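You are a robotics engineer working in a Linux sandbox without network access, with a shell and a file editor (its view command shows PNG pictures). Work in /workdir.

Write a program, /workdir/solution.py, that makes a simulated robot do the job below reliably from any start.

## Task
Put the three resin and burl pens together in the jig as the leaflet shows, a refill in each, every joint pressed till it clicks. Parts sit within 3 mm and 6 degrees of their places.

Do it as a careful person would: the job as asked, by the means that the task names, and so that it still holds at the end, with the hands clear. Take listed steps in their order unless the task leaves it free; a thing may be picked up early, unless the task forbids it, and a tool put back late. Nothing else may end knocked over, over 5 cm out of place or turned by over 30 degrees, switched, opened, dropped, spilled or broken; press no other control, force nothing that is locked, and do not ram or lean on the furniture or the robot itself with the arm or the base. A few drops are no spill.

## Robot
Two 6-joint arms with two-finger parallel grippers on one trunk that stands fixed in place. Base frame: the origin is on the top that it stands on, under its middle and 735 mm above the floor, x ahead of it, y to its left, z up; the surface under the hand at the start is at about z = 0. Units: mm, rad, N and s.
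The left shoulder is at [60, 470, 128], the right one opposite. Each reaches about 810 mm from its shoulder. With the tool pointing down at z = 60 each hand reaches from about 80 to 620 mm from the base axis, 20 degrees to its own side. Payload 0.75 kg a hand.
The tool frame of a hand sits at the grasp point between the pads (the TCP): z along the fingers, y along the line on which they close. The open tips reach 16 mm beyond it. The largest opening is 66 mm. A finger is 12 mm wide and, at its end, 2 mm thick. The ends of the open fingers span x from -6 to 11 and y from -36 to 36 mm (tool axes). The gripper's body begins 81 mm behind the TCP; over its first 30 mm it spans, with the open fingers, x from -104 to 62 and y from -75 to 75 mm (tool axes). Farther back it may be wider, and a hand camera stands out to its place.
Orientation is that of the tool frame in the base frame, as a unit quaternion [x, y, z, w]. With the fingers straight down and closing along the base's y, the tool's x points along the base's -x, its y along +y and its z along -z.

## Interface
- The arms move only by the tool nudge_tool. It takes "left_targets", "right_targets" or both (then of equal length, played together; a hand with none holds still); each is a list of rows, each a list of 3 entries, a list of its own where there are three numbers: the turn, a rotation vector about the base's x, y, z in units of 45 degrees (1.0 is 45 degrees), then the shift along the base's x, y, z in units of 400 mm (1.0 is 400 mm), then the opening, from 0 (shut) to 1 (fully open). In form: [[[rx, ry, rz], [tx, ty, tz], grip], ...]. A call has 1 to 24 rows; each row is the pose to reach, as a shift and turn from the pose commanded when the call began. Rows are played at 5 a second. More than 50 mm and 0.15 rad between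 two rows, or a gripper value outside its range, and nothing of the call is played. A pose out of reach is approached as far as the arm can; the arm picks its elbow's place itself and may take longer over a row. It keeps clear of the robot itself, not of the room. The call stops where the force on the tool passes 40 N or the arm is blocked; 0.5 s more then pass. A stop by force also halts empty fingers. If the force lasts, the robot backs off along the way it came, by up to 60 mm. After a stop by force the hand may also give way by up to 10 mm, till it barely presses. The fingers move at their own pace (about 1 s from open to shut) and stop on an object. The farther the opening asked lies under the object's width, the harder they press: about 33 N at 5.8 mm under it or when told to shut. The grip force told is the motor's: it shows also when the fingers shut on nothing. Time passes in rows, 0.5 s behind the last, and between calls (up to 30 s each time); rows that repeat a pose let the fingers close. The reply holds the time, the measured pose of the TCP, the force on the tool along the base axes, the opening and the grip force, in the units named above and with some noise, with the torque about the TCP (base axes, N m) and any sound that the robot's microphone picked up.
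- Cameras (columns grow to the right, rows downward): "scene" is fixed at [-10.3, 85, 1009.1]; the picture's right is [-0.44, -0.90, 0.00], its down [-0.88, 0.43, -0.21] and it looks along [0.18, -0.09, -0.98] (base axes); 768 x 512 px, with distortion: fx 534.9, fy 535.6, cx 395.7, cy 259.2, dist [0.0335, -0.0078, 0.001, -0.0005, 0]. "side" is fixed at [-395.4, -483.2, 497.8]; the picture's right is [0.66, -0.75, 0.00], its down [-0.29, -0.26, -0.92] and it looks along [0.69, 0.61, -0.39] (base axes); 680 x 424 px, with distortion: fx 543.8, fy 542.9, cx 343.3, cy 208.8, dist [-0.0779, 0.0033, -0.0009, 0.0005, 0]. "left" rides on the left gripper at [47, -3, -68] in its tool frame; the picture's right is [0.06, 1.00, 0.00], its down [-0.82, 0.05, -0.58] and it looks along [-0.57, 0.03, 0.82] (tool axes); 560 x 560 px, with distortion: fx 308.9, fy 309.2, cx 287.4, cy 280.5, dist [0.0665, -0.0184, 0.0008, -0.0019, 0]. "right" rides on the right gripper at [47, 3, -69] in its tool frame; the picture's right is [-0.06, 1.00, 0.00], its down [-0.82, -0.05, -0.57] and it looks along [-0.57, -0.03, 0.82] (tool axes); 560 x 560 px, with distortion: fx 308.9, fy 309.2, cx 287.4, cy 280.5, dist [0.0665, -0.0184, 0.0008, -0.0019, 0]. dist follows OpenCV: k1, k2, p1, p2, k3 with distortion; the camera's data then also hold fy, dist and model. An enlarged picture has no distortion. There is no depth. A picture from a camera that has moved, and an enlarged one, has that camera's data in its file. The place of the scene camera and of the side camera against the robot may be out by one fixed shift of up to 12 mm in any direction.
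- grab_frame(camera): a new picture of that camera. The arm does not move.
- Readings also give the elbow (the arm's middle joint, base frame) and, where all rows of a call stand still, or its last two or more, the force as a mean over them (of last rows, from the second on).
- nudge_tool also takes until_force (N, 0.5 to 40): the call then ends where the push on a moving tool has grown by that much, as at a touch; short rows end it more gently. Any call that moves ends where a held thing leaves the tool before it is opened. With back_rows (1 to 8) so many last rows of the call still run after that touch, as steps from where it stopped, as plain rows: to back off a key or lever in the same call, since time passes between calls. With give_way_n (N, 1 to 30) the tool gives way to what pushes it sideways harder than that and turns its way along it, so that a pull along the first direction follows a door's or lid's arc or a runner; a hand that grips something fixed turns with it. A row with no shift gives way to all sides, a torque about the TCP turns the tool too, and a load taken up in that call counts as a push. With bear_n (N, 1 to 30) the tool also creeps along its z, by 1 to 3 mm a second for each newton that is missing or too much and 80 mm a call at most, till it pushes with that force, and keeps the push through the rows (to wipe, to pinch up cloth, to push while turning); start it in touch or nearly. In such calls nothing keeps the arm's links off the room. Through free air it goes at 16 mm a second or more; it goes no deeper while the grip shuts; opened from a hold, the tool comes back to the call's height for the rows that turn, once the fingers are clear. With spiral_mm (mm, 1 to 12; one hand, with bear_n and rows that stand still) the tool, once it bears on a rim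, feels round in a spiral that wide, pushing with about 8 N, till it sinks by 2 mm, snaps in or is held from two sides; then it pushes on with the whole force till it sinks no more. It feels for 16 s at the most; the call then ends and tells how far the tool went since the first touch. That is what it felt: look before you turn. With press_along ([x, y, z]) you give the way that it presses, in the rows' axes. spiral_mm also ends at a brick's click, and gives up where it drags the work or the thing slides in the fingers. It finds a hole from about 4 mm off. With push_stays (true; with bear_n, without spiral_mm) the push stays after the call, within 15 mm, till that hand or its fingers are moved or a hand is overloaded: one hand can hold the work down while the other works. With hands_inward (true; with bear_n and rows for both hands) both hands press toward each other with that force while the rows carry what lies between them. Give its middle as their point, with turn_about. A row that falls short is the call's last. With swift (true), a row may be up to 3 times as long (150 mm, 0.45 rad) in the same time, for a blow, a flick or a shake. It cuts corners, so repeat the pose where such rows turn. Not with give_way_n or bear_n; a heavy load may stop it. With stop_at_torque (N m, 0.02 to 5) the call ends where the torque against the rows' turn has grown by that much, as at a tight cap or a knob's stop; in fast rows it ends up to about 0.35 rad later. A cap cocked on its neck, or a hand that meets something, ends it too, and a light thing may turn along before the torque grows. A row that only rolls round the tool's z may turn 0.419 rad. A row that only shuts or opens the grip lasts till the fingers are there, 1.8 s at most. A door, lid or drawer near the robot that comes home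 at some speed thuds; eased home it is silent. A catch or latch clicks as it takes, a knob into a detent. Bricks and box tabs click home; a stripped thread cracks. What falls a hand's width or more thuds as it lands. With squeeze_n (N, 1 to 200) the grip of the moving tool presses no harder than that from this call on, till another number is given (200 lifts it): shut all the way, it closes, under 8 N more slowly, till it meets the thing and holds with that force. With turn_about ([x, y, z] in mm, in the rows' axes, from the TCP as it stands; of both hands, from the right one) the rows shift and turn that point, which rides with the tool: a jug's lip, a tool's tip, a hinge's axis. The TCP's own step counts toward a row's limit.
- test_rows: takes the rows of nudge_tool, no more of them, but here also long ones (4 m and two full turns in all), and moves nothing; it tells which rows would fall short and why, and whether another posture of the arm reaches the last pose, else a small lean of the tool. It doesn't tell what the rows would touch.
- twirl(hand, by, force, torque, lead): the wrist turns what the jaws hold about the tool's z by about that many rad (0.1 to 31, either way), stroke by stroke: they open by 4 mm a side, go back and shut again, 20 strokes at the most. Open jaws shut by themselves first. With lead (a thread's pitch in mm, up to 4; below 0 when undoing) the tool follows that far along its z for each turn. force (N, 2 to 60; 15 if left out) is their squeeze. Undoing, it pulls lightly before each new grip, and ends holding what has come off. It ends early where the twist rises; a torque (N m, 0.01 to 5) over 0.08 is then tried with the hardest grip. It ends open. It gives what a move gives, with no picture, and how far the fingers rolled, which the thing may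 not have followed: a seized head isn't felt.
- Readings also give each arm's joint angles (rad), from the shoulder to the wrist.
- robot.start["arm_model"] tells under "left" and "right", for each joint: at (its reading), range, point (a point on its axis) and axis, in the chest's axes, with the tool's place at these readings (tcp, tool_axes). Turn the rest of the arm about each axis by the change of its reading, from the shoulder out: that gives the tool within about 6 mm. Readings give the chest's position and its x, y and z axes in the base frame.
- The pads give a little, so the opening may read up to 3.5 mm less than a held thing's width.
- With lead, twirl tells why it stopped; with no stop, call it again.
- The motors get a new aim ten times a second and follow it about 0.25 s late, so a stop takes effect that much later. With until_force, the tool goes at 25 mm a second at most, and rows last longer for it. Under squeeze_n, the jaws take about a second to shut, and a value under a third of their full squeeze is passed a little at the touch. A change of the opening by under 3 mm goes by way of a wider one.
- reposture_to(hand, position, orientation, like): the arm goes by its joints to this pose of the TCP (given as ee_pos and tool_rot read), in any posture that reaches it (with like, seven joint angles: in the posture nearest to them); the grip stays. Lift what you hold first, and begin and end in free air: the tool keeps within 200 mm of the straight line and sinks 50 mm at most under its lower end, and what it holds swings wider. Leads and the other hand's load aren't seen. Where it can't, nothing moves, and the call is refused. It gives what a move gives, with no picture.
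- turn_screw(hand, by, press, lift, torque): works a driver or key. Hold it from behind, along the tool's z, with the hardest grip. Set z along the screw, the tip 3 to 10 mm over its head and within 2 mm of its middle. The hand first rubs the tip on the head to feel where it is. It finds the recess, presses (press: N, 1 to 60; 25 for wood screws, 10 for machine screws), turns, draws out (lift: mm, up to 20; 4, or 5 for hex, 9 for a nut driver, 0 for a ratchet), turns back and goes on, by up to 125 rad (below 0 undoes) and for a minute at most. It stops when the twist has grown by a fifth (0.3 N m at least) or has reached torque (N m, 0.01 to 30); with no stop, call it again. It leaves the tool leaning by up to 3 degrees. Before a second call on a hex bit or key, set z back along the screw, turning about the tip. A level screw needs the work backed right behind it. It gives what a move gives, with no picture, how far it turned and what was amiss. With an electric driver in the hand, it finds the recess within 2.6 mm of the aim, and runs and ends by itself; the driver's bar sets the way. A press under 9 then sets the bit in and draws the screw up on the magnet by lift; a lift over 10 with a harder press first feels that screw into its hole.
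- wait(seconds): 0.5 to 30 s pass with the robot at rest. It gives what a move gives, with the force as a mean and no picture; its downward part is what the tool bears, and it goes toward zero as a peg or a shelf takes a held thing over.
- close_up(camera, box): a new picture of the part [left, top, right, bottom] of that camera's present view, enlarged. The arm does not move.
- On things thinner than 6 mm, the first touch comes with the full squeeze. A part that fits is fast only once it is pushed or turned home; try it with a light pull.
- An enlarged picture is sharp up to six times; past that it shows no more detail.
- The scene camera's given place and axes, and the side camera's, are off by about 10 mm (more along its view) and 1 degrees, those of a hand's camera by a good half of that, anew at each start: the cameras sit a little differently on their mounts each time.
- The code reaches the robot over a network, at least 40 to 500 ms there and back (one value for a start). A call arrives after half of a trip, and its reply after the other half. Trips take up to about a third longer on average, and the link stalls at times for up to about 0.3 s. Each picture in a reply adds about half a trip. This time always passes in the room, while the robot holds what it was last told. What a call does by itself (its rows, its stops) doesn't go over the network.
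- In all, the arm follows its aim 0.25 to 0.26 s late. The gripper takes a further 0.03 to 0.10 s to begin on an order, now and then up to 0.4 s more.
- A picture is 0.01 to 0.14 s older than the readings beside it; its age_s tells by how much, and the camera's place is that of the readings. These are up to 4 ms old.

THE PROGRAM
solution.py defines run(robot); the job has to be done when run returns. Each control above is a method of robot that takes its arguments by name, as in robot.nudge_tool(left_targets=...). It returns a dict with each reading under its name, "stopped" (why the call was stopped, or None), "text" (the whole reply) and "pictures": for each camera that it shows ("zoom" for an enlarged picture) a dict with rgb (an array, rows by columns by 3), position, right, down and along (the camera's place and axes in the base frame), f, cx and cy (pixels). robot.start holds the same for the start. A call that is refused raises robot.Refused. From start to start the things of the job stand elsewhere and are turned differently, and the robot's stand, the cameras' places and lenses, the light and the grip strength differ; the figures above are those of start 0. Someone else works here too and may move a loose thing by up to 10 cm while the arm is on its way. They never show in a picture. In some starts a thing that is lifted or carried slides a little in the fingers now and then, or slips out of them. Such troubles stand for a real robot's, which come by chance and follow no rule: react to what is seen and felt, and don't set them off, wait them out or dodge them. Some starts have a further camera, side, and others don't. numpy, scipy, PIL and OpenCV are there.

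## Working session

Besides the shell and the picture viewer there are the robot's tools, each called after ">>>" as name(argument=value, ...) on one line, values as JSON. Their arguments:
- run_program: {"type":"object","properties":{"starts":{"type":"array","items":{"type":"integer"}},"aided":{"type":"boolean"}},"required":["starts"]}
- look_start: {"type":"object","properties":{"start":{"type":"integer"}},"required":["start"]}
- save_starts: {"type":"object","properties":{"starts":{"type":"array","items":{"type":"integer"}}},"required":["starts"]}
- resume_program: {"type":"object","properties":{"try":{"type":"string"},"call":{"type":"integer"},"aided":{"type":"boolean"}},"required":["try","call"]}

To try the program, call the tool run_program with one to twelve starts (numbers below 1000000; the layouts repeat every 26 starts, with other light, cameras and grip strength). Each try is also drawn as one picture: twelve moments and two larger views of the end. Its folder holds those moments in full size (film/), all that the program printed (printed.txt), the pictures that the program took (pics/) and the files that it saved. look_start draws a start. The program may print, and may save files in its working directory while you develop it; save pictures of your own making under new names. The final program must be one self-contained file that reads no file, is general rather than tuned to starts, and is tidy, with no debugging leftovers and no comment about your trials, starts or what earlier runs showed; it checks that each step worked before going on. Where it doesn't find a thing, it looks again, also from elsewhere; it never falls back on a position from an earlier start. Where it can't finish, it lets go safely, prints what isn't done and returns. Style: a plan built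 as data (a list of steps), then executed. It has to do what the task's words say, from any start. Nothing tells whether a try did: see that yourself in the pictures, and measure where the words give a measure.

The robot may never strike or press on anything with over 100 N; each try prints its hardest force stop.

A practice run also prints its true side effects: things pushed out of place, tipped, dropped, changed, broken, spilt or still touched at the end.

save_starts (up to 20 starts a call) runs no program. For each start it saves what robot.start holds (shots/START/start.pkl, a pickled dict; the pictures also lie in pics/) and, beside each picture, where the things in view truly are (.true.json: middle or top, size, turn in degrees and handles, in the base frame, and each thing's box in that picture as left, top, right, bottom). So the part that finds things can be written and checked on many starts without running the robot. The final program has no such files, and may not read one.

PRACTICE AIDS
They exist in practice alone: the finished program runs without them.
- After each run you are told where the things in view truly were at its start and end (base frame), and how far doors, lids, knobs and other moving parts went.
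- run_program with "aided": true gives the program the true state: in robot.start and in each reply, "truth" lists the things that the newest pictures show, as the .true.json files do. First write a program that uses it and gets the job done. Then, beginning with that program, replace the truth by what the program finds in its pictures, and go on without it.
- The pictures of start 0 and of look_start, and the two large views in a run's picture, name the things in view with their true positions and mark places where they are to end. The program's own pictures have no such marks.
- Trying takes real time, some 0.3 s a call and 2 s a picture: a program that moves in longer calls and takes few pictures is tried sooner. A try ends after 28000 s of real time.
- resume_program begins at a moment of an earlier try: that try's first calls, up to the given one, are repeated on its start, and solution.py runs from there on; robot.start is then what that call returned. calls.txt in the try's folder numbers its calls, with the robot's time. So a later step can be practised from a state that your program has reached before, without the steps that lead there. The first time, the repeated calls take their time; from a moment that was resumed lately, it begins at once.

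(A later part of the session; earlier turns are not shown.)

>>> run_program(starts=[126,127,128,129,130,131,132,133,134,135,136,137])

```text
start 126: the program ran to its end; ended at 1407 s after 731 calls; force stops 0; side effects: none; picture: runs/059_start126/film.png
truly, at the start (base frame, mm): gold nib middle [217.0, -65.0, 41.0], turned -90.0 degrees; ink refill middle [363.0, -386.0, 71.0], turned -90.0 degrees; silver nib middle [217.0, -13.0, 41.0], turned -90.0 degrees; ink refill middle [364.0, -437.0, 71.0], turned -90.0 degrees; black nib middle [217.0, 39.0, 41.0], turned -90.0 degrees; ink refill middle [364.0, -489.0, 71.0], turned -90.0 degrees; long teal barrel middle [282.0, 69.0, 47.0], turned -90.0 degrees; gold band middle [363.0, 39.0, 38.0], turned -90.0 degrees; short teal barrel middle [421.0, -296.0, 39.0], turned 178.0 degrees; gold clip cap middle [215.0, -437.0, 46.0], turned -90.0 degrees; long red barrel middle [396.0, -258.0, 47.0], turned 53.0 degrees; silver band middle [363.0, -65.0, 38.0], turned -90.0 degrees; short red barrel middle [359.0, -321.0, 39.0], turned 9.0 degrees; silver clip cap middle [215.0, -489.0, 46.0], turned -90.0 degrees; long purple barrel middle [150.0, -268.0, 7.0], turned -93.0 degrees; black band middle [363.0, -13.0, 38.0], turned -90.0 degrees
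truly, at the end (base frame, mm): gold nib middle [271.0, -164.0, 49.0], turned -116.0 degrees; ink refill middle [271.0, -164.0, 111.0], turned -56.0 degrees; silver nib middle [271.0, -225.0, 49.0], turned -114.0 degrees; ink refill middle [271.0, -226.0, 111.0], turned -44.0 degrees; black nib middle [271.0, -287.0, 49.0], turned -124.0 degrees; ink refill middle [271.0, -287.0, 111.0], turned -50.0 degrees; long teal barrel middle [271.0, -164.0, 91.0], turned -105.0 degrees; gold band middle [271.0, -164.0, 129.0], turned -109.0 degrees; short teal barrel middle [271.0, -164.0, 152.0], turned -177.0 degrees; gold clip cap middle [269.0, -164.0, 164.0], turned -90.0 degrees; long red barrel middle [271.0, -226.0, 91.0], turned 74.0 degrees; silver band middle [271.0, -226.0, 129.0], turned -110.0 degrees; short red barrel middle [271.0, -226.0, 152.0], turned 28.0 degrees; silver clip cap middle [269.0, -226.0, 164.0], turned -90.0 degrees; long purple barrel middle [271.0, -287.0, 91.0], turned 173.0 degrees; black band middle [271.0, -287.0, 129.0], turned -118.0 degrees
All three pens are done.

start 127: the program ran to its end; ended at 1699 s after 1005 calls; force stops 0; side effects: none; picture: runs/059_start127/film.png
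truly, at the start (base frame, mm): gold nib middle [217.0, 185.0, 41.0], turned -90.0 degrees; ink refill middle [363.0, -136.0, 71.0], turned -90.0 degrees; silver nib middle [217.0, 237.0, 41.0], turned -90.0 degrees; ink refill middle [364.0, -187.0, 71.0], turned -90.0 degrees; black nib middle [217.0, 289.0, 41.0], turned -90.0 degrees; ink refill middle [364.0, -239.0, 71.0], turned -90.0 degrees; long teal barrel middle [338.0, 320.0, 47.0], turned -155.0 degrees; gold band middle [363.0, 289.0, 38.0], turned -90.0 degrees; short teal barrel middle [284.0, -285.0, 39.0], turned -94.0 degrees; gold clip cap middle [215.0, -187.0, 46.0], turned -90.0 degrees; long red barrel middle [159.0, 328.0, 29.0], turned -35.0 degrees; silver band middle [363.0, 185.0, 38.0], turned -90.0 degrees; short red barrel middle [161.0, -234.0, 21.0], turned 108.0 degrees; silver clip cap middle [215.0, -239.0, 46.0], turned -90.0 degrees; long purple barrel middle [191.0, -84.0, 47.0], turned -118.0 degrees; black band middle [363.0, 237.0, 38.0], turned -90.0 degrees
truly, at the end (base frame, mm): gold nib middle [271.0, 87.0, 49.0], turned -81.0 degrees; ink refill middle [271.0, 86.0, 111.0], turned -96.0 degrees; silver nib middle [271.0, 24.0, 49.0], turned -99.0 degrees; ink refill middle [270.0, 24.0, 111.0], turned -61.0 degrees; black nib middle [271.0, -38.0, 49.0], turned -119.0 degrees; ink refill middle [270.0, -38.0, 111.0], turned -66.0 degrees; long teal barrel middle [271.0, 87.0, 91.0], turned -171.0 degrees; gold band middle [271.0, 87.0, 129.0], turned -124.0 degrees; short teal barrel middle [271.0, 86.0, 152.0], turned -91.0 degrees; gold clip cap middle [269.0, 86.0, 164.0], turned -90.0 degrees; long red barrel middle [271.0, 24.0, 91.0], turned -46.0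 degrees; silver band middle [271.0, 24.0, 129.0], turned -113.0 degrees; short red barrel middle [270.0, 24.0, 152.0], turned 121.0 degrees; silver clip cap middle [269.0, 24.0, 164.0], turned -88.0 degrees; long purple barrel middle [271.0, -38.0, 91.0], turned -131.0 degrees; black band middle [271.0, -38.0, 129.0], turned -139.0 degrees
All three pens are done.

start 128: the program ran to its end; ended at 1541 s after 1111 calls; force stops 0; side effects: none; picture: runs/059_start128/film.png
truly, at the start (base frame, mm): gold nib middle [217.0, -115.0, 41.0], turned -90.0 degrees; ink refill middle [363.0, -436.0, 71.0], turned -90.0 degrees; silver nib middle [217.0, -63.0, 41.0], turned -90.0 degrees; ink refill middle [364.0, -488.0, 71.0], turned -90.0 degrees; black nib middle [217.0, -11.0, 41.0], turned -90.0 degrees; ink refill middle [365.0, -539.0, 71.0], turned -90.0 degrees; long teal barrel middle [150.0, -316.0, 7.0], turned -92.0 degrees; gold band middle [363.0, -11.0, 38.0], turned -90.0 degrees; short teal barrel middle [280.0, -407.0, 39.0], turned 109.0 degrees; gold clip cap middle [215.0, -487.0, 46.0], turned -90.0 degrees; long red barrel middle [140.0, -66.0, 29.0], turned -10.0 degrees; silver band middle [363.0, -115.0, 38.0], turned -90.0 degrees; short red barrel middle [418.0, -314.0, 39.0], turned -64.0 degrees; silver clip cap middle [215.0, -539.0, 46.0], turned -90.0 degrees; long purple barrel middle [142.0, 10.0, 29.0], turned 85.0 degrees; black band middle [363.0, -63.0, 38.0], turned -90.0 degrees
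truly, at the end (base frame, mm): gold nib middle [271.0, -213.0, 49.0], turned -101.0 degrees; ink refill middle [271.0, -214.0, 111.0], turned -42.0 degrees; silver nib middle [271.0, -275.0, 49.0], turned -110.0 degrees; ink refill middle [271.0, -275.0, 111.0], turned -42.0 degrees; black nib middle [271.0, -337.0, 49.0], turned -133.0 degrees; ink refill middle [271.0, -336.0, 111.0], turned -56.0 degrees; long teal barrel middle [271.0, -213.0, 91.0], turned 91.0 degrees; gold band middle [271.0, -214.0, 129.0], turned -108.0 degrees; short teal barrel middle [271.0, -214.0, 152.0], turned -171.0 degrees; gold clip cap middle [269.0, -214.0, 164.0], turned -91.0 degrees; long red barrel middle [271.0, -275.0, 91.0], turned -44.0 degrees; silver band middle [271.0, -275.0, 129.0], turned -95.0 degrees; short red barrel middle [271.0, -275.0, 152.0], turned -28.0 degrees; silver clip cap middle [269.0, -275.0, 164.0], turned -90.0 degrees; long purple barrel middle [271.0, -337.0, 91.0], turned 43.0 degrees; black band middle [271.0, -336.0, 129.0], turned -104.0 degrees
All three pens are done.

start 129: the program ran to its end; ended at 1524 s after 933 calls; force stops 0; side effects: none; picture: runs/059_start129/film.png
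truly, at the start (base frame, mm): gold nib middle [217.0, 185.0, 41.0], turned -90.0 degrees; ink refill middle [363.0, -136.0, 71.0], turned -90.0 degrees; silver nib middle [217.0, 237.0, 41.0], turned -90.0 degrees; ink refill middle [364.0, -188.0, 71.0], turned -90.0 degrees; black nib middle [217.0, 289.0, 41.0], turned -90.0 degrees; ink refill middle [364.0, -239.0, 71.0], turned -90.0 degrees; long teal barrel middle [170.0, 162.0, 29.0], turned 85.0 degrees; gold band middle [363.0, 289.0, 38.0], turned -90.0 degrees; short teal barrel middle [158.0, -246.0, 21.0], turned -14.0 degrees; gold clip cap middle [215.0, -187.0, 46.0], turned -90.0 degrees; long red barrel middle [147.0, 85.0, 7.0], turned 90.0 degrees; silver band middle [363.0, 185.0, 38.0], turned -90.0 degrees; short red barrel middle [453.0, -276.0, 7.0], turned 95.0 degrees; silver clip cap middle [215.0, -239.0, 46.0], turned -90.0 degrees; long purple barrel middle [318.0, 155.0, 47.0], turned 26.0 degrees; black band middle [363.0, 237.0, 38.0], turned -90.0 degrees
truly, at the end (base frame, mm): gold nib middle [271.0, 87.0, 49.0], turned -93.0 degrees; ink refill middle [271.0, 87.0, 111.0], turned -33.0 degrees; silver nib middle [271.0, 25.0, 49.0], turned -88.0 degrees; ink refill middle [271.0, 25.0, 111.0], turned -64.0 degrees; black nib middle [271.0, -37.0, 49.0], turned -120.0 degrees; ink refill middle [270.0, -37.0, 111.0], turned -62.0 degrees; long teal barrel middle [271.0, 87.0, 91.0], turned 95.0 degrees; gold band middle [271.0, 87.0, 129.0], turned -125.0 degrees; short teal barrel middle [271.0, 87.0, 152.0], turned 28.0 degrees; gold clip cap middle [269.0, 87.0, 164.0], turned -88.0 degrees; long red barrel middle [271.0, 25.0, 91.0], turned -50.0 degrees; silver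 band middle [271.0, 25.0, 129.0], turned -103.0 degrees; short red barrel middle [271.0, 25.0, 152.0], turned 114.0 degrees; silver clip cap middle [269.0, 24.0, 164.0], turned -87.0 degrees; long purple barrel middle [270.0, -37.0, 91.0], turned -5.0 degrees; black band middle [270.0, -36.0, 129.0], turned -137.0 degrees
All three pens are done.

start 130: the program ran to its end; ended at 1516 s after 853 calls; force stops 0; side effects: none; picture: runs/059_start130/film.png
truly, at the start (base frame, mm): gold nib middle [217.0, 185.0, 41.0], turned -90.0 degrees; ink refill middle [363.0, -136.0, 71.0], turned -90.0 degrees; silver nib middle [217.0, 237.0, 41.0], turned -90.0 degrees; ink refill middle [364.0, -188.0, 71.0], turned -90.0 degrees; black nib middle [217.0, 289.0, 41.0], turned -90.0 degrees; ink refill middle [364.0, -239.0, 71.0], turned -90.0 degrees; long teal barrel middle [118.0, 171.0, 29.0], turned -33.0 degrees; gold band middle [363.0, 289.0, 38.0], turned -90.0 degrees; short teal barrel middle [410.0, -177.0, 39.0], turned 100.0 degrees; gold clip cap middle [215.0, -187.0, 46.0], turned -90.0 degrees; long red barrel middle [422.0, 290.0, 47.0], turned 25.0 degrees; silver band middle [363.0, 185.0, 38.0], turned -90.0 degrees; short red barrel middle [279.0, -313.0, 21.0], turned 137.0 degrees; silver clip cap middle [215.0, -239.0, 46.0], turned -90.0 degrees; long purple barrel middle [167.0, 58.0, 29.0], turned -35.0 degrees; black band middle [363.0, 237.0, 38.0], turned -90.0 degrees
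truly, at the end (base frame, mm): gold nib middle [271.0, 87.0, 49.0], turned -95.0 degrees; ink refill middle [271.0, 87.0, 111.0], turned -37.0 degrees; silver nib middle [271.0, 25.0, 49.0], turned -94.0 degrees; ink refill middle [271.0, 25.0, 111.0], turned -68.0 degrees; black nib middle [271.0, -37.0, 49.0], turned -137.0 degrees; ink refill middle [271.0, -37.0, 111.0], turned -69.0 degrees; long teal barrel middle [271.0, 87.0, 91.0], turned -23.0 degrees; gold band middle [271.0, 87.0, 129.0], turned -133.0 degrees; short teal barrel middle [271.0, 87.0, 152.0], turned 132.0 degrees; gold clip cap middle [269.0, 87.0, 164.0], turned -91.0 degrees; long red barrel middle [271.0, 25.0, 91.0], turned -6.0 degrees; silver band middle [271.0, 25.0, 129.0], turned -156.0 degrees; short red barrel middle [271.0, 25.0, 152.0], turned 141.0 degrees; silver clip cap middle [269.0, 25.0, 164.0], turned -88.0 degrees; long purple barrel middle [271.0, -37.0, 91.0], turned -47.0 degrees; black band middle [271.0, -37.0, 129.0], turned -148.0 degrees
All three pens are done.

start 131: the program ran to its end; ended at 1283 s after 853 calls; force stops 0; side effects: none; picture: runs/059_start131/film.png
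truly, at the start (base frame, mm): gold nib middle [217.0, -15.0, 41.0], turned -90.0 degrees; ink refill middle [363.0, -336.0, 71.0], turned -90.0 degrees; silver nib middle [217.0, 37.0, 41.0], turned -90.0 degrees; ink refill middle [364.0, -388.0, 71.0], turned -90.0 degrees; black nib middle [217.0, 89.0, 41.0], turned -90.0 degrees; ink refill middle [364.0, -439.0, 71.0], turned -90.0 degrees; long teal barrel middle [361.0, -237.0, 47.0], turned -101.0 degrees; gold band middle [363.0, 89.0, 38.0], turned -90.0 degrees; short teal barrel middle [185.0, -415.0, 39.0], turned -96.0 degrees; gold clip cap middle [215.0, -387.0, 46.0], turned -90.0 degrees; long red barrel middle [427.0, 114.0, 47.0], turned 81.0 degrees; silver band middle [363.0, -15.0, 38.0], turned -90.0 degrees; short red barrel middle [400.0, -71.0, 39.0], turned 71.0 degrees; silver clip cap middle [215.0, -439.0, 46.0], turned -90.0 degrees; long purple barrel middle [379.0, 162.0, 29.0], turned -177.0 degrees; black band middle [363.0, 37.0, 38.0], turned -90.0 degrees
truly, at the end (base frame, mm): gold nib middle [271.0, -113.0, 49.0], turned -103.0 degrees; ink refill middle [271.0, -113.0, 111.0], turned -59.0 degrees; silver nib middle [271.0, -175.0, 49.0], turned -115.0 degrees; ink refill middle [271.0, -176.0, 111.0], turned -55.0 degrees; black nib middle [271.0, -237.0, 49.0], turned -114.0 degrees; ink refill middle [270.0, -237.0, 111.0], turned -55.0 degrees; long teal barrel middle [271.0, -113.0, 91.0], turned -86.0 degrees; gold band middle [271.0, -113.0, 129.0], turned -98.0 degrees; short teal barrel middle [271.0, -113.0, 152.0], turned -53.0 degrees; gold clip cap middle [269.0, -113.0, 164.0], turned -90.0 degrees; long red barrel middle [271.0, -175.0, 91.0],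 turned 52.0 degrees; silver band middle [271.0, -175.0, 129.0], turned -108.0 degrees; short red barrel middle [271.0, -176.0, 152.0], turned 73.0 degrees; silver clip cap middle [269.0, -176.0, 164.0], turned -90.0 degrees; long purple barrel middle [271.0, -237.0, 91.0], turned -151.0 degrees; black band middle [270.0, -238.0, 129.0], turned -107.0 degrees
All three pens are done.

start 132: the program crashed; ended at 860 s after 481 calls; force stops 0; side effects: none; picture: runs/059_start132/film.png
truly, at the start (base frame, mm): gold nib middle [217.0, 85.0, 41.0], turned -90.0 degrees; ink refill middle [362.0, -236.0, 71.0], turned -90.0 degrees; silver nib middle [217.0, 137.0, 41.0], turned -90.0 degrees; ink refill middle [364.0, -288.0, 71.0], turned -90.0 degrees; black nib middle [217.0, 189.0, 41.0], turned -90.0 degrees; ink refill middle [364.0, -339.0, 71.0], turned -90.0 degrees; long teal barrel middle [389.0, -116.0, 47.0], turned 110.0 degrees; gold band middle [363.0, 189.0, 38.0], turned -90.0 degrees; short teal barrel middle [117.0, -137.0, 21.0], turned -164.0 degrees; gold clip cap middle [215.0, -287.0, 46.0], turned -90.0 degrees; long red barrel middle [350.0, 19.0, 47.0], turned 105.0 degrees; silver band middle [363.0, 85.0, 38.0], turned -90.0 degrees; short red barrel middle [124.0, -20.0, 21.0], turned 67.0 degrees; silver clip cap middle [215.0, -339.0, 46.0], turned -90.0 degrees; long purple barrel middle [395.0, 45.0, 47.0], turned -115.0 degrees; black band middle [363.0, 137.0, 38.0], turned -90.0 degrees
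truly, at the end (base frame, mm): gold nib middle [271.0, -13.0, 49.0], turned -101.0 degrees; ink refill middle [269.0, -32.0, 55.0], turned -37.0 degrees; silver nib middle [271.0, -75.0, 49.0], turned -101.0 degrees; ink refill middle [364.0, -288.0, 71.0], turned -90.0 degrees; black nib middle [271.0, -137.0, 49.0], turned -114.0 degrees; ink refill middle [364.0, -339.0, 71.0], turned -90.0 degrees; long teal barrel middle [271.0, -13.0, 91.0], turned 136.0 degrees; gold band middle [271.0, -13.0, 129.0], turned -116.0 degrees; short teal barrel middle [117.0, -137.0, 21.0], turned -164.0 degrees; gold clip cap middle [215.0, -287.0, 46.0], turned -90.0 degrees; long red barrel middle [271.0, -75.0, 91.0], turned 106.0 degrees; silver band middle [271.0, -75.0, 129.0], turned -115.0 degrees; short red barrel middle [124.0, -20.0, 21.0], turned 67.0 degrees; silver clip cap middle [215.0, -339.0, 46.0], turned -90.0 degrees; long purple barrel middle [271.0, -137.0, 91.0], turned -113.0 degrees; black band middle [271.0, -137.0, 129.0], turned -89.0 degrees
Traceback (most recent call last):
  File "solution.py", line 2471, in run
    undone = [f"all three pens ({trouble})"] if trouble else work(bench)
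                                                             ~~~~^^^^^^^
  File "solution.py", line 2462, in work
    trouble = None if pen in undone else perform(bench, action, kind, pen)
                                         ~~~~~~~^^^^^^^^^^^^^^^^^^^^^^^^^^
  File "solution.py", line 2446, in perform
    trouble = attempted(lambda: (action if fitter.part.fitted else Fitter.fit)(fitter), bench.robot)
  File "solution.py", line 2433, in attempted
    action()
    ~~~~~~^^
  File "solution.py", line 2446, in <lambda>
    trouble = attempted(lambda: (action if fitter.part.fitted else Fitter.fit)(fitter), bench.robot)
                                ~~~~~~~~~~~~~~~~~~~~~~~~~~~~~~~~~~~~~~~~~~~~~~^^^^^^^^
  File "solution.py", line 2197, in fit
    self.let_sink()
    ~~~~~~~~~~~~~^^
  File "solution.py", line 2361, in let_sink
    part.lose()
    ~~~~~~~~~^^
  File "solution.py", line 802, in lose
    self.lost_at = self.middle if point is None else point
                   ^^^^^^^^^^^
  File "solution.py", line 796, in middle
    return carry(self.pose, (0, 0, self.kind.shape.length / 2))
  File "solution.py", line 46, in carry
    return np.asarray(points, float) @ frame[:3, :3].T + frame[:3, 3]
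                                       ~~~~~^^^^^^^^
TypeError: 'NoneType' object is not subscriptable

start 133: the program ran to its end; ended at 1659 s after 983 calls; force stops 0; side effects: none; picture: runs/059_start133/film.png
truly, at the start (base frame, mm): gold nib middle [217.0, 185.0, 41.0], turned -90.0 degrees; ink refill middle [362.0, -136.0, 71.0], turned -90.0 degrees; silver nib middle [217.0, 237.0, 41.0], turned -90.0 degrees; ink refill middle [364.0, -188.0, 71.0], turned -90.0 degrees; black nib middle [217.0, 289.0, 41.0], turned -90.0 degrees; ink refill middle [364.0, -239.0, 71.0], turned -90.0 degrees; long teal barrel middle [362.0, -45.0, 47.0], turned 9.0 degrees; gold band middle [363.0, 289.0, 38.0], turned -90.0 degrees; short teal barrel middle [220.0, -317.0, 7.0], turned -12.0 degrees; gold clip cap middle [215.0, -187.0, 46.0], turned -90.0 degrees; long red barrel middle [417.0, 189.0, 47.0], turned 124.0 degrees; silver band middle [363.0, 185.0, 38.0], turned -90.0 degrees; short red barrel middle [152.0, -209.0, 21.0], turned -82.0 degrees; silver clip cap middle [215.0, -239.0, 46.0], turned -90.0 degrees; long purple barrel middle [297.0, 375.0, 7.0], turned 0.0 degrees; black band middle [363.0, 237.0, 38.0], turned -90.0 degrees
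truly, at the end (base frame, mm): gold nib middle [271.0, 87.0, 49.0], turned -95.0 degrees; ink refill middle [271.0, 86.0, 111.0], turned -26.0 degrees; silver nib middle [271.0, 25.0, 49.0], turned -103.0 degrees; ink refill middle [271.0, 25.0, 111.0], turned -115.0 degrees; black nib middle [271.0, -37.0, 49.0], turned -122.0 degrees; ink refill middle [270.0, -38.0, 111.0], turned -70.0 degrees; long teal barrel middle [271.0, 87.0, 91.0], turned 4.0 degrees; gold band middle [271.0, 87.0, 129.0], turned -125.0 degrees; short teal barrel middle [270.0, 87.0, 152.0], turned -171.0 degrees; gold clip cap middle [269.0, 87.0, 164.0], turned -88.0 degrees; long red barrel middle [271.0, 25.0, 91.0], turned 95.0 degrees; silver band middle [271.0, 24.0, 129.0], turned -106.0 degrees; short red barrel middle [271.0, 24.0, 152.0], turned -88.0 degrees; silver clip cap middle [269.0, 24.0, 165.0], turned -90.0 degrees; long purple barrel middle [271.0, -38.0, 91.0], turned -80.0 degrees; black band middle [271.0, -38.0, 129.0], turned -138.0 degrees
All three pens are done.

start 134: the program ran to its end; ended at 1354 s after 736 calls; force stops 0; side effects: none; picture: runs/059_start134/film.png
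truly, at the start (base frame, mm): gold nib middle [217.0, -15.0, 41.0], turned -90.0 degrees; ink refill middle [363.0, -336.0, 71.0], turned -90.0 degrees; silver nib middle [217.0, 37.0, 41.0], turned -90.0 degrees; ink refill middle [364.0, -388.0, 71.0], turned -90.0 degrees; black nib middle [217.0, 89.0, 41.0], turned -90.0 degrees; ink refill middle [364.0, -439.0, 71.0], turned -90.0 degrees; long teal barrel middle [159.0, -182.0, 29.0], turned 84.0 degrees; gold band middle [363.0, 89.0, 38.0], turned -90.0 degrees; short teal barrel middle [293.0, -364.0, 39.0], turned -96.0 degrees; gold clip cap middle [215.0, -387.0, 46.0], turned -90.0 degrees; long red barrel middle [264.0, 165.0, 29.0], turned 77.0 degrees; silver band middle [363.0, -15.0, 38.0], turned -90.0 degrees; short red barrel middle [144.0, -266.0, 21.0], turned 45.0 degrees; silver clip cap middle [215.0, -439.0, 46.0], turned -90.0 degrees; long purple barrel middle [360.0, -176.0, 47.0], turned 3.0 degrees; black band middle [363.0, 37.0, 38.0], turned -90.0 degrees
truly, at the end (base frame, mm): gold nib middle [271.0, -113.0, 49.0], turned -105.0 degrees; ink refill middle [271.0, -113.0, 111.0], turned -61.0 degrees; silver nib middle [271.0, -175.0, 49.0], turned -114.0 degrees; ink refill middle [271.0, -175.0, 111.0], turned -55.0 degrees; black nib middle [271.0, -237.0, 49.0], turned -114.0 degrees; ink refill middle [270.0, -237.0, 111.0], turned -42.0 degrees; long teal barrel middle [271.0, -113.0, 91.0], turned 70.0 degrees; gold band middle [271.0, -113.0, 129.0], turned -100.0 degrees; short teal barrel middle [271.0, -113.0, 152.0], turned -82.0 degrees; gold clip cap middle [269.0, -113.0, 164.0], turned -90.0 degrees; long red barrel middle [271.0, -175.0, 91.0], turned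 33.0 degrees; silver band middle [271.0, -175.0, 129.0], turned -107.0 degrees; short red barrel middle [271.0, -175.0, 152.0], turned 25.0 degrees; silver clip cap middle [269.0, -175.0, 164.0], turned -90.0 degrees; long purple barrel middle [271.0, -237.0, 91.0], turned 8.0 degrees; black band middle [270.0, -237.0, 129.0], turned -108.0 degrees
All three pens are done.

start 135: the program ran to its end; ended at 1773 s after 1023 calls; force stops 0; side effects: none; picture: runs/059_start135/film.png
truly, at the start (base frame, mm): gold nib middle [217.0, 185.0, 41.0], turned -90.0 degrees; ink refill middle [362.0, -136.0, 71.0], turned -90.0 degrees; silver nib middle [217.0, 237.0, 41.0], turned -90.0 degrees; ink refill middle [364.0, -188.0, 71.0], turned -90.0 degrees; black nib middle [217.0, 289.0, 41.0], turned -90.0 degrees; ink refill middle [364.0, -239.0, 71.0], turned -90.0 degrees; long teal barrel middle [460.0, 297.0, 7.0], turned -89.0 degrees; gold band middle [363.0, 289.0, 38.0], turned -90.0 degrees; short teal barrel middle [408.0, -177.0, 39.0], turned 75.0 degrees; gold clip cap middle [215.0, -187.0, 46.0], turned -90.0 degrees; long red barrel middle [371.0, 58.0, 47.0], turned 34.0 degrees; silver band middle [363.0, 185.0, 38.0], turned -90.0 degrees; short red barrel middle [157.0, -262.0, 7.0], turned 84.0 degrees; silver clip cap middle [215.0, -239.0, 46.0], turned -90.0 degrees; long purple barrel middle [186.0, -84.0, 47.0], turned -171.0 degrees; black band middle [363.0, 237.0, 38.0], turned -90.0 degrees
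truly, at the end (base frame, mm): gold nib middle [271.0, 87.0, 49.0], turned -88.0 degrees; ink refill middle [271.0, 87.0, 111.0], turned -23.0 degrees; silver nib middle [271.0, 25.0, 49.0], turned -91.0 degrees; ink refill middle [271.0, 25.0, 111.0], turned -79.0 degrees; black nib middle [271.0, -37.0, 49.0], turned -105.0 degrees; ink refill middle [271.0, -38.0, 111.0], turned 113.0 degrees; long teal barrel middle [271.0, 87.0, 91.0], turned 173.0 degrees; gold band middle [271.0, 87.0, 129.0], turned -123.0 degrees; short teal barrel middle [271.0, 87.0, 152.0], turned 134.0 degrees; gold clip cap middle [269.0, 87.0, 165.0], turned -90.0 degrees; long red barrel middle [271.0, 25.0, 91.0], turned 15.0 degrees; silver band middle [271.0, 25.0, 129.0], turned -107.0 degrees; short red barrel middle [271.0, 25.0, 152.0], turned -24.0 degrees; silver clip cap middle [269.0, 24.0, 164.0], turned -91.0 degrees; long purple barrel middle [271.0, -37.0, 91.0], turned 173.0 degrees; black band middle [270.0, -37.0, 129.0], turned -138.0 degrees
All three pens are done.

start 136: the program crashed; ended at 868 s after 487 calls; force stops 0; side effects: none; picture: runs/059_start136/film.png
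truly, at the start (base frame, mm): gold nib middle [217.0, 85.0, 41.0], turned -90.0 degrees; ink refill middle [363.0, -236.0, 71.0], turned -90.0 degrees; silver nib middle [217.0, 137.0, 41.0], turned -90.0 degrees; ink refill middle [364.0, -288.0, 71.0], turned -90.0 degrees; black nib middle [217.0, 189.0, 41.0], turned -90.0 degrees; ink refill middle [364.0, -339.0, 71.0], turned -90.0 degrees; long teal barrel middle [478.0, 221.0, 7.0], turned 127.0 degrees; gold band middle [363.0, 189.0, 38.0], turned -90.0 degrees; short teal barrel middle [255.0, -278.0, 39.0], turned -167.0 degrees; gold clip cap middle [215.0, -287.0, 46.0], turned -90.0 degrees; long red barrel middle [312.0, 98.0, 47.0], turned 4.0 degrees; silver band middle [363.0, 85.0, 38.0], turned -90.0 degrees; short red barrel middle [388.0, -17.0, 39.0], turned 158.0 degrees; silver clip cap middle [215.0, -339.0, 46.0], turned -90.0 degrees; long purple barrel middle [167.0, 245.0, 29.0], turned -120.0 degrees; black band middle [363.0, 137.0, 38.0], turned -90.0 degrees
truly, at the end (base frame, mm): gold nib middle [271.0, -13.0, 49.0], turned -101.0 degrees; ink refill middle [270.0, -9.0, 180.0], turned -49.0 degrees; silver nib middle [271.0, -75.0, 49.0], turned -101.0 degrees; ink refill middle [364.0, -288.0, 71.0], turned -90.0 degrees; black nib middle [271.0, -138.0, 49.0], turned -127.0 degrees; ink refill middle [364.0, -339.0, 71.0], turned -90.0 degrees; long teal barrel middle [271.0, -13.0, 91.0], turned 27.0 degrees; gold band middle [271.0, -13.0, 129.0], turned -115.0 degrees; short teal barrel middle [255.0, -278.0, 39.0], turned -166.0 degrees; gold clip cap middle [215.0, -287.0, 46.0], turned -90.0 degrees; long red barrel middle [271.0, -75.0, 91.0], turned -3.0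 degrees; silver band middle [271.0, -75.0, 129.0], turned -116.0 degrees; short red barrel middle [388.0, -17.0, 39.0], turned 158.0 degrees; silver clip cap middle [215.0, -339.0, 46.0], turned -90.0 degrees; long purple barrel middle [271.0, -138.0, 91.0], turned -139.0 degrees; black band middle [271.0, -138.0, 129.0], turned -118.0 degrees
Traceback (most recent call last):
  File "solution.py", line 2471, in run
    undone = [f"all three pens ({trouble})"] if trouble else work(bench)
                                                             ~~~~^^^^^^^
  File "solution.py", line 2462, in work
    trouble = None if pen in undone else perform(bench, action, kind, pen)
                                         ~~~~~~~^^^^^^^^^^^^^^^^^^^^^^^^^^
  File "solution.py", line 2446, in perform
    trouble = attempted(lambda: (action if fitter.part.fitted else Fitter.fit)(fitter), bench.robot)
  File "solution.py", line 2433, in attempted
    action()
    ~~~~~~^^
  File "solution.py", line 2446, in <lambda>
    trouble = attempted(lambda: (action if fitter.part.fitted else Fitter.fit)(fitter), bench.robot)
                                ~~~~~~~~~~~~~~~~~~~~~~~~~~~~~~~~~~~~~~~~~~~~~~^^^^^^^^
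  File "solution.py", line 2197, in fit
    self.let_sink()
    ~~~~~~~~~~~~~^^
  File "solution.py", line 2361, in let_sink
    part.lose()
    ~~~~~~~~~^^
  File "solution.py", line 802, in lose
    self.lost_at = self.middle if point is None else point
                   ^^^^^^^^^^^
  File "solution.py", line 796, in middle
    return carry(self.pose, (0, 0, self.kind.shape.length / 2))
  File "solution.py", line 46, in carry
    return np.asarray(points, float) @ frame[:3, :3].T + frame[:3, 3]
                                       ~~~~~^^^^^^^^
TypeError: 'NoneType' object is not subscriptable

start 137: the program ran to its end; ended at 1879 s after 1001 calls; force stops 0; side effects: none; picture: runs/059_start137/film.png
truly, at the start (base frame, mm): gold nib middle [217.0, 185.0, 41.0], turned -90.0 degrees; ink refill middle [363.0, -136.0, 71.0], turned -90.0 degrees; silver nib middle [217.0, 237.0, 41.0], turned -90.0 degrees; ink refill middle [364.0, -188.0, 71.0], turned -90.0 degrees; black nib middle [217.0, 289.0, 41.0], turned -90.0 degrees; ink refill middle [364.0, -239.0, 71.0], turned -90.0 degrees; long teal barrel middle [395.0, 264.0, 47.0], turned -105.0 degrees; gold band middle [363.0, 289.0, 38.0], turned -90.0 degrees; short teal barrel middle [406.0, -52.0, 39.0], turned 4.0 degrees; gold clip cap middle [215.0, -187.0, 46.0], turned -90.0 degrees; long red barrel middle [184.0, 375.0, 7.0], turned 15.0 degrees; silver band middle [363.0, 185.0, 38.0], turned -90.0 degrees; short red barrel middle [250.0, -249.0, 39.0], turned -79.0 degrees; silver clip cap middle [215.0, -239.0, 46.0], turned -90.0 degrees; long purple barrel middle [161.0, 173.0, 29.0], turned -28.0 degrees; black band middle [363.0, 237.0, 38.0], turned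 -90.0 degrees
truly, at the end (base frame, mm): gold nib middle [271.0, 87.0, 49.0], turned -86.0 degrees; ink refill middle [270.0, 87.0, 111.0], turned -35.0 degrees; silver nib middle [271.0, 25.0, 49.0], turned -98.0 degrees; ink refill middle [271.0, 25.0, 111.0], turned -61.0 degrees; black nib middle [271.0, -37.0, 49.0], turned -115.0 degrees; ink refill middle [271.0, -38.0, 111.0], turned -73.0 degrees; long teal barrel middle [271.0, 87.0, 91.0], turned -130.0 degrees; gold band middle [271.0, 87.0, 129.0], turned -128.0 degrees; short teal barrel middle [270.0, 87.0, 152.0], turned 6.0 degrees; gold clip cap middle [269.0, 87.0, 164.0], turned -90.0 degrees; long red barrel middle [270.0, 25.0, 91.0], turned -61.0 degrees; silver band middle [270.0, 25.0, 129.0], turned -112.0 degrees; short red barrel middle [270.0, 25.0, 152.0], turned -132.0 degrees; silver clip cap middle [268.0, 26.0, 165.0], turned -90.0 degrees; long purple barrel middle [271.0, -37.0, 91.0], turned -23.0 degrees; black band middle [271.0, -38.0, 129.0], turned -135.0 degrees
All three pens are done.
```

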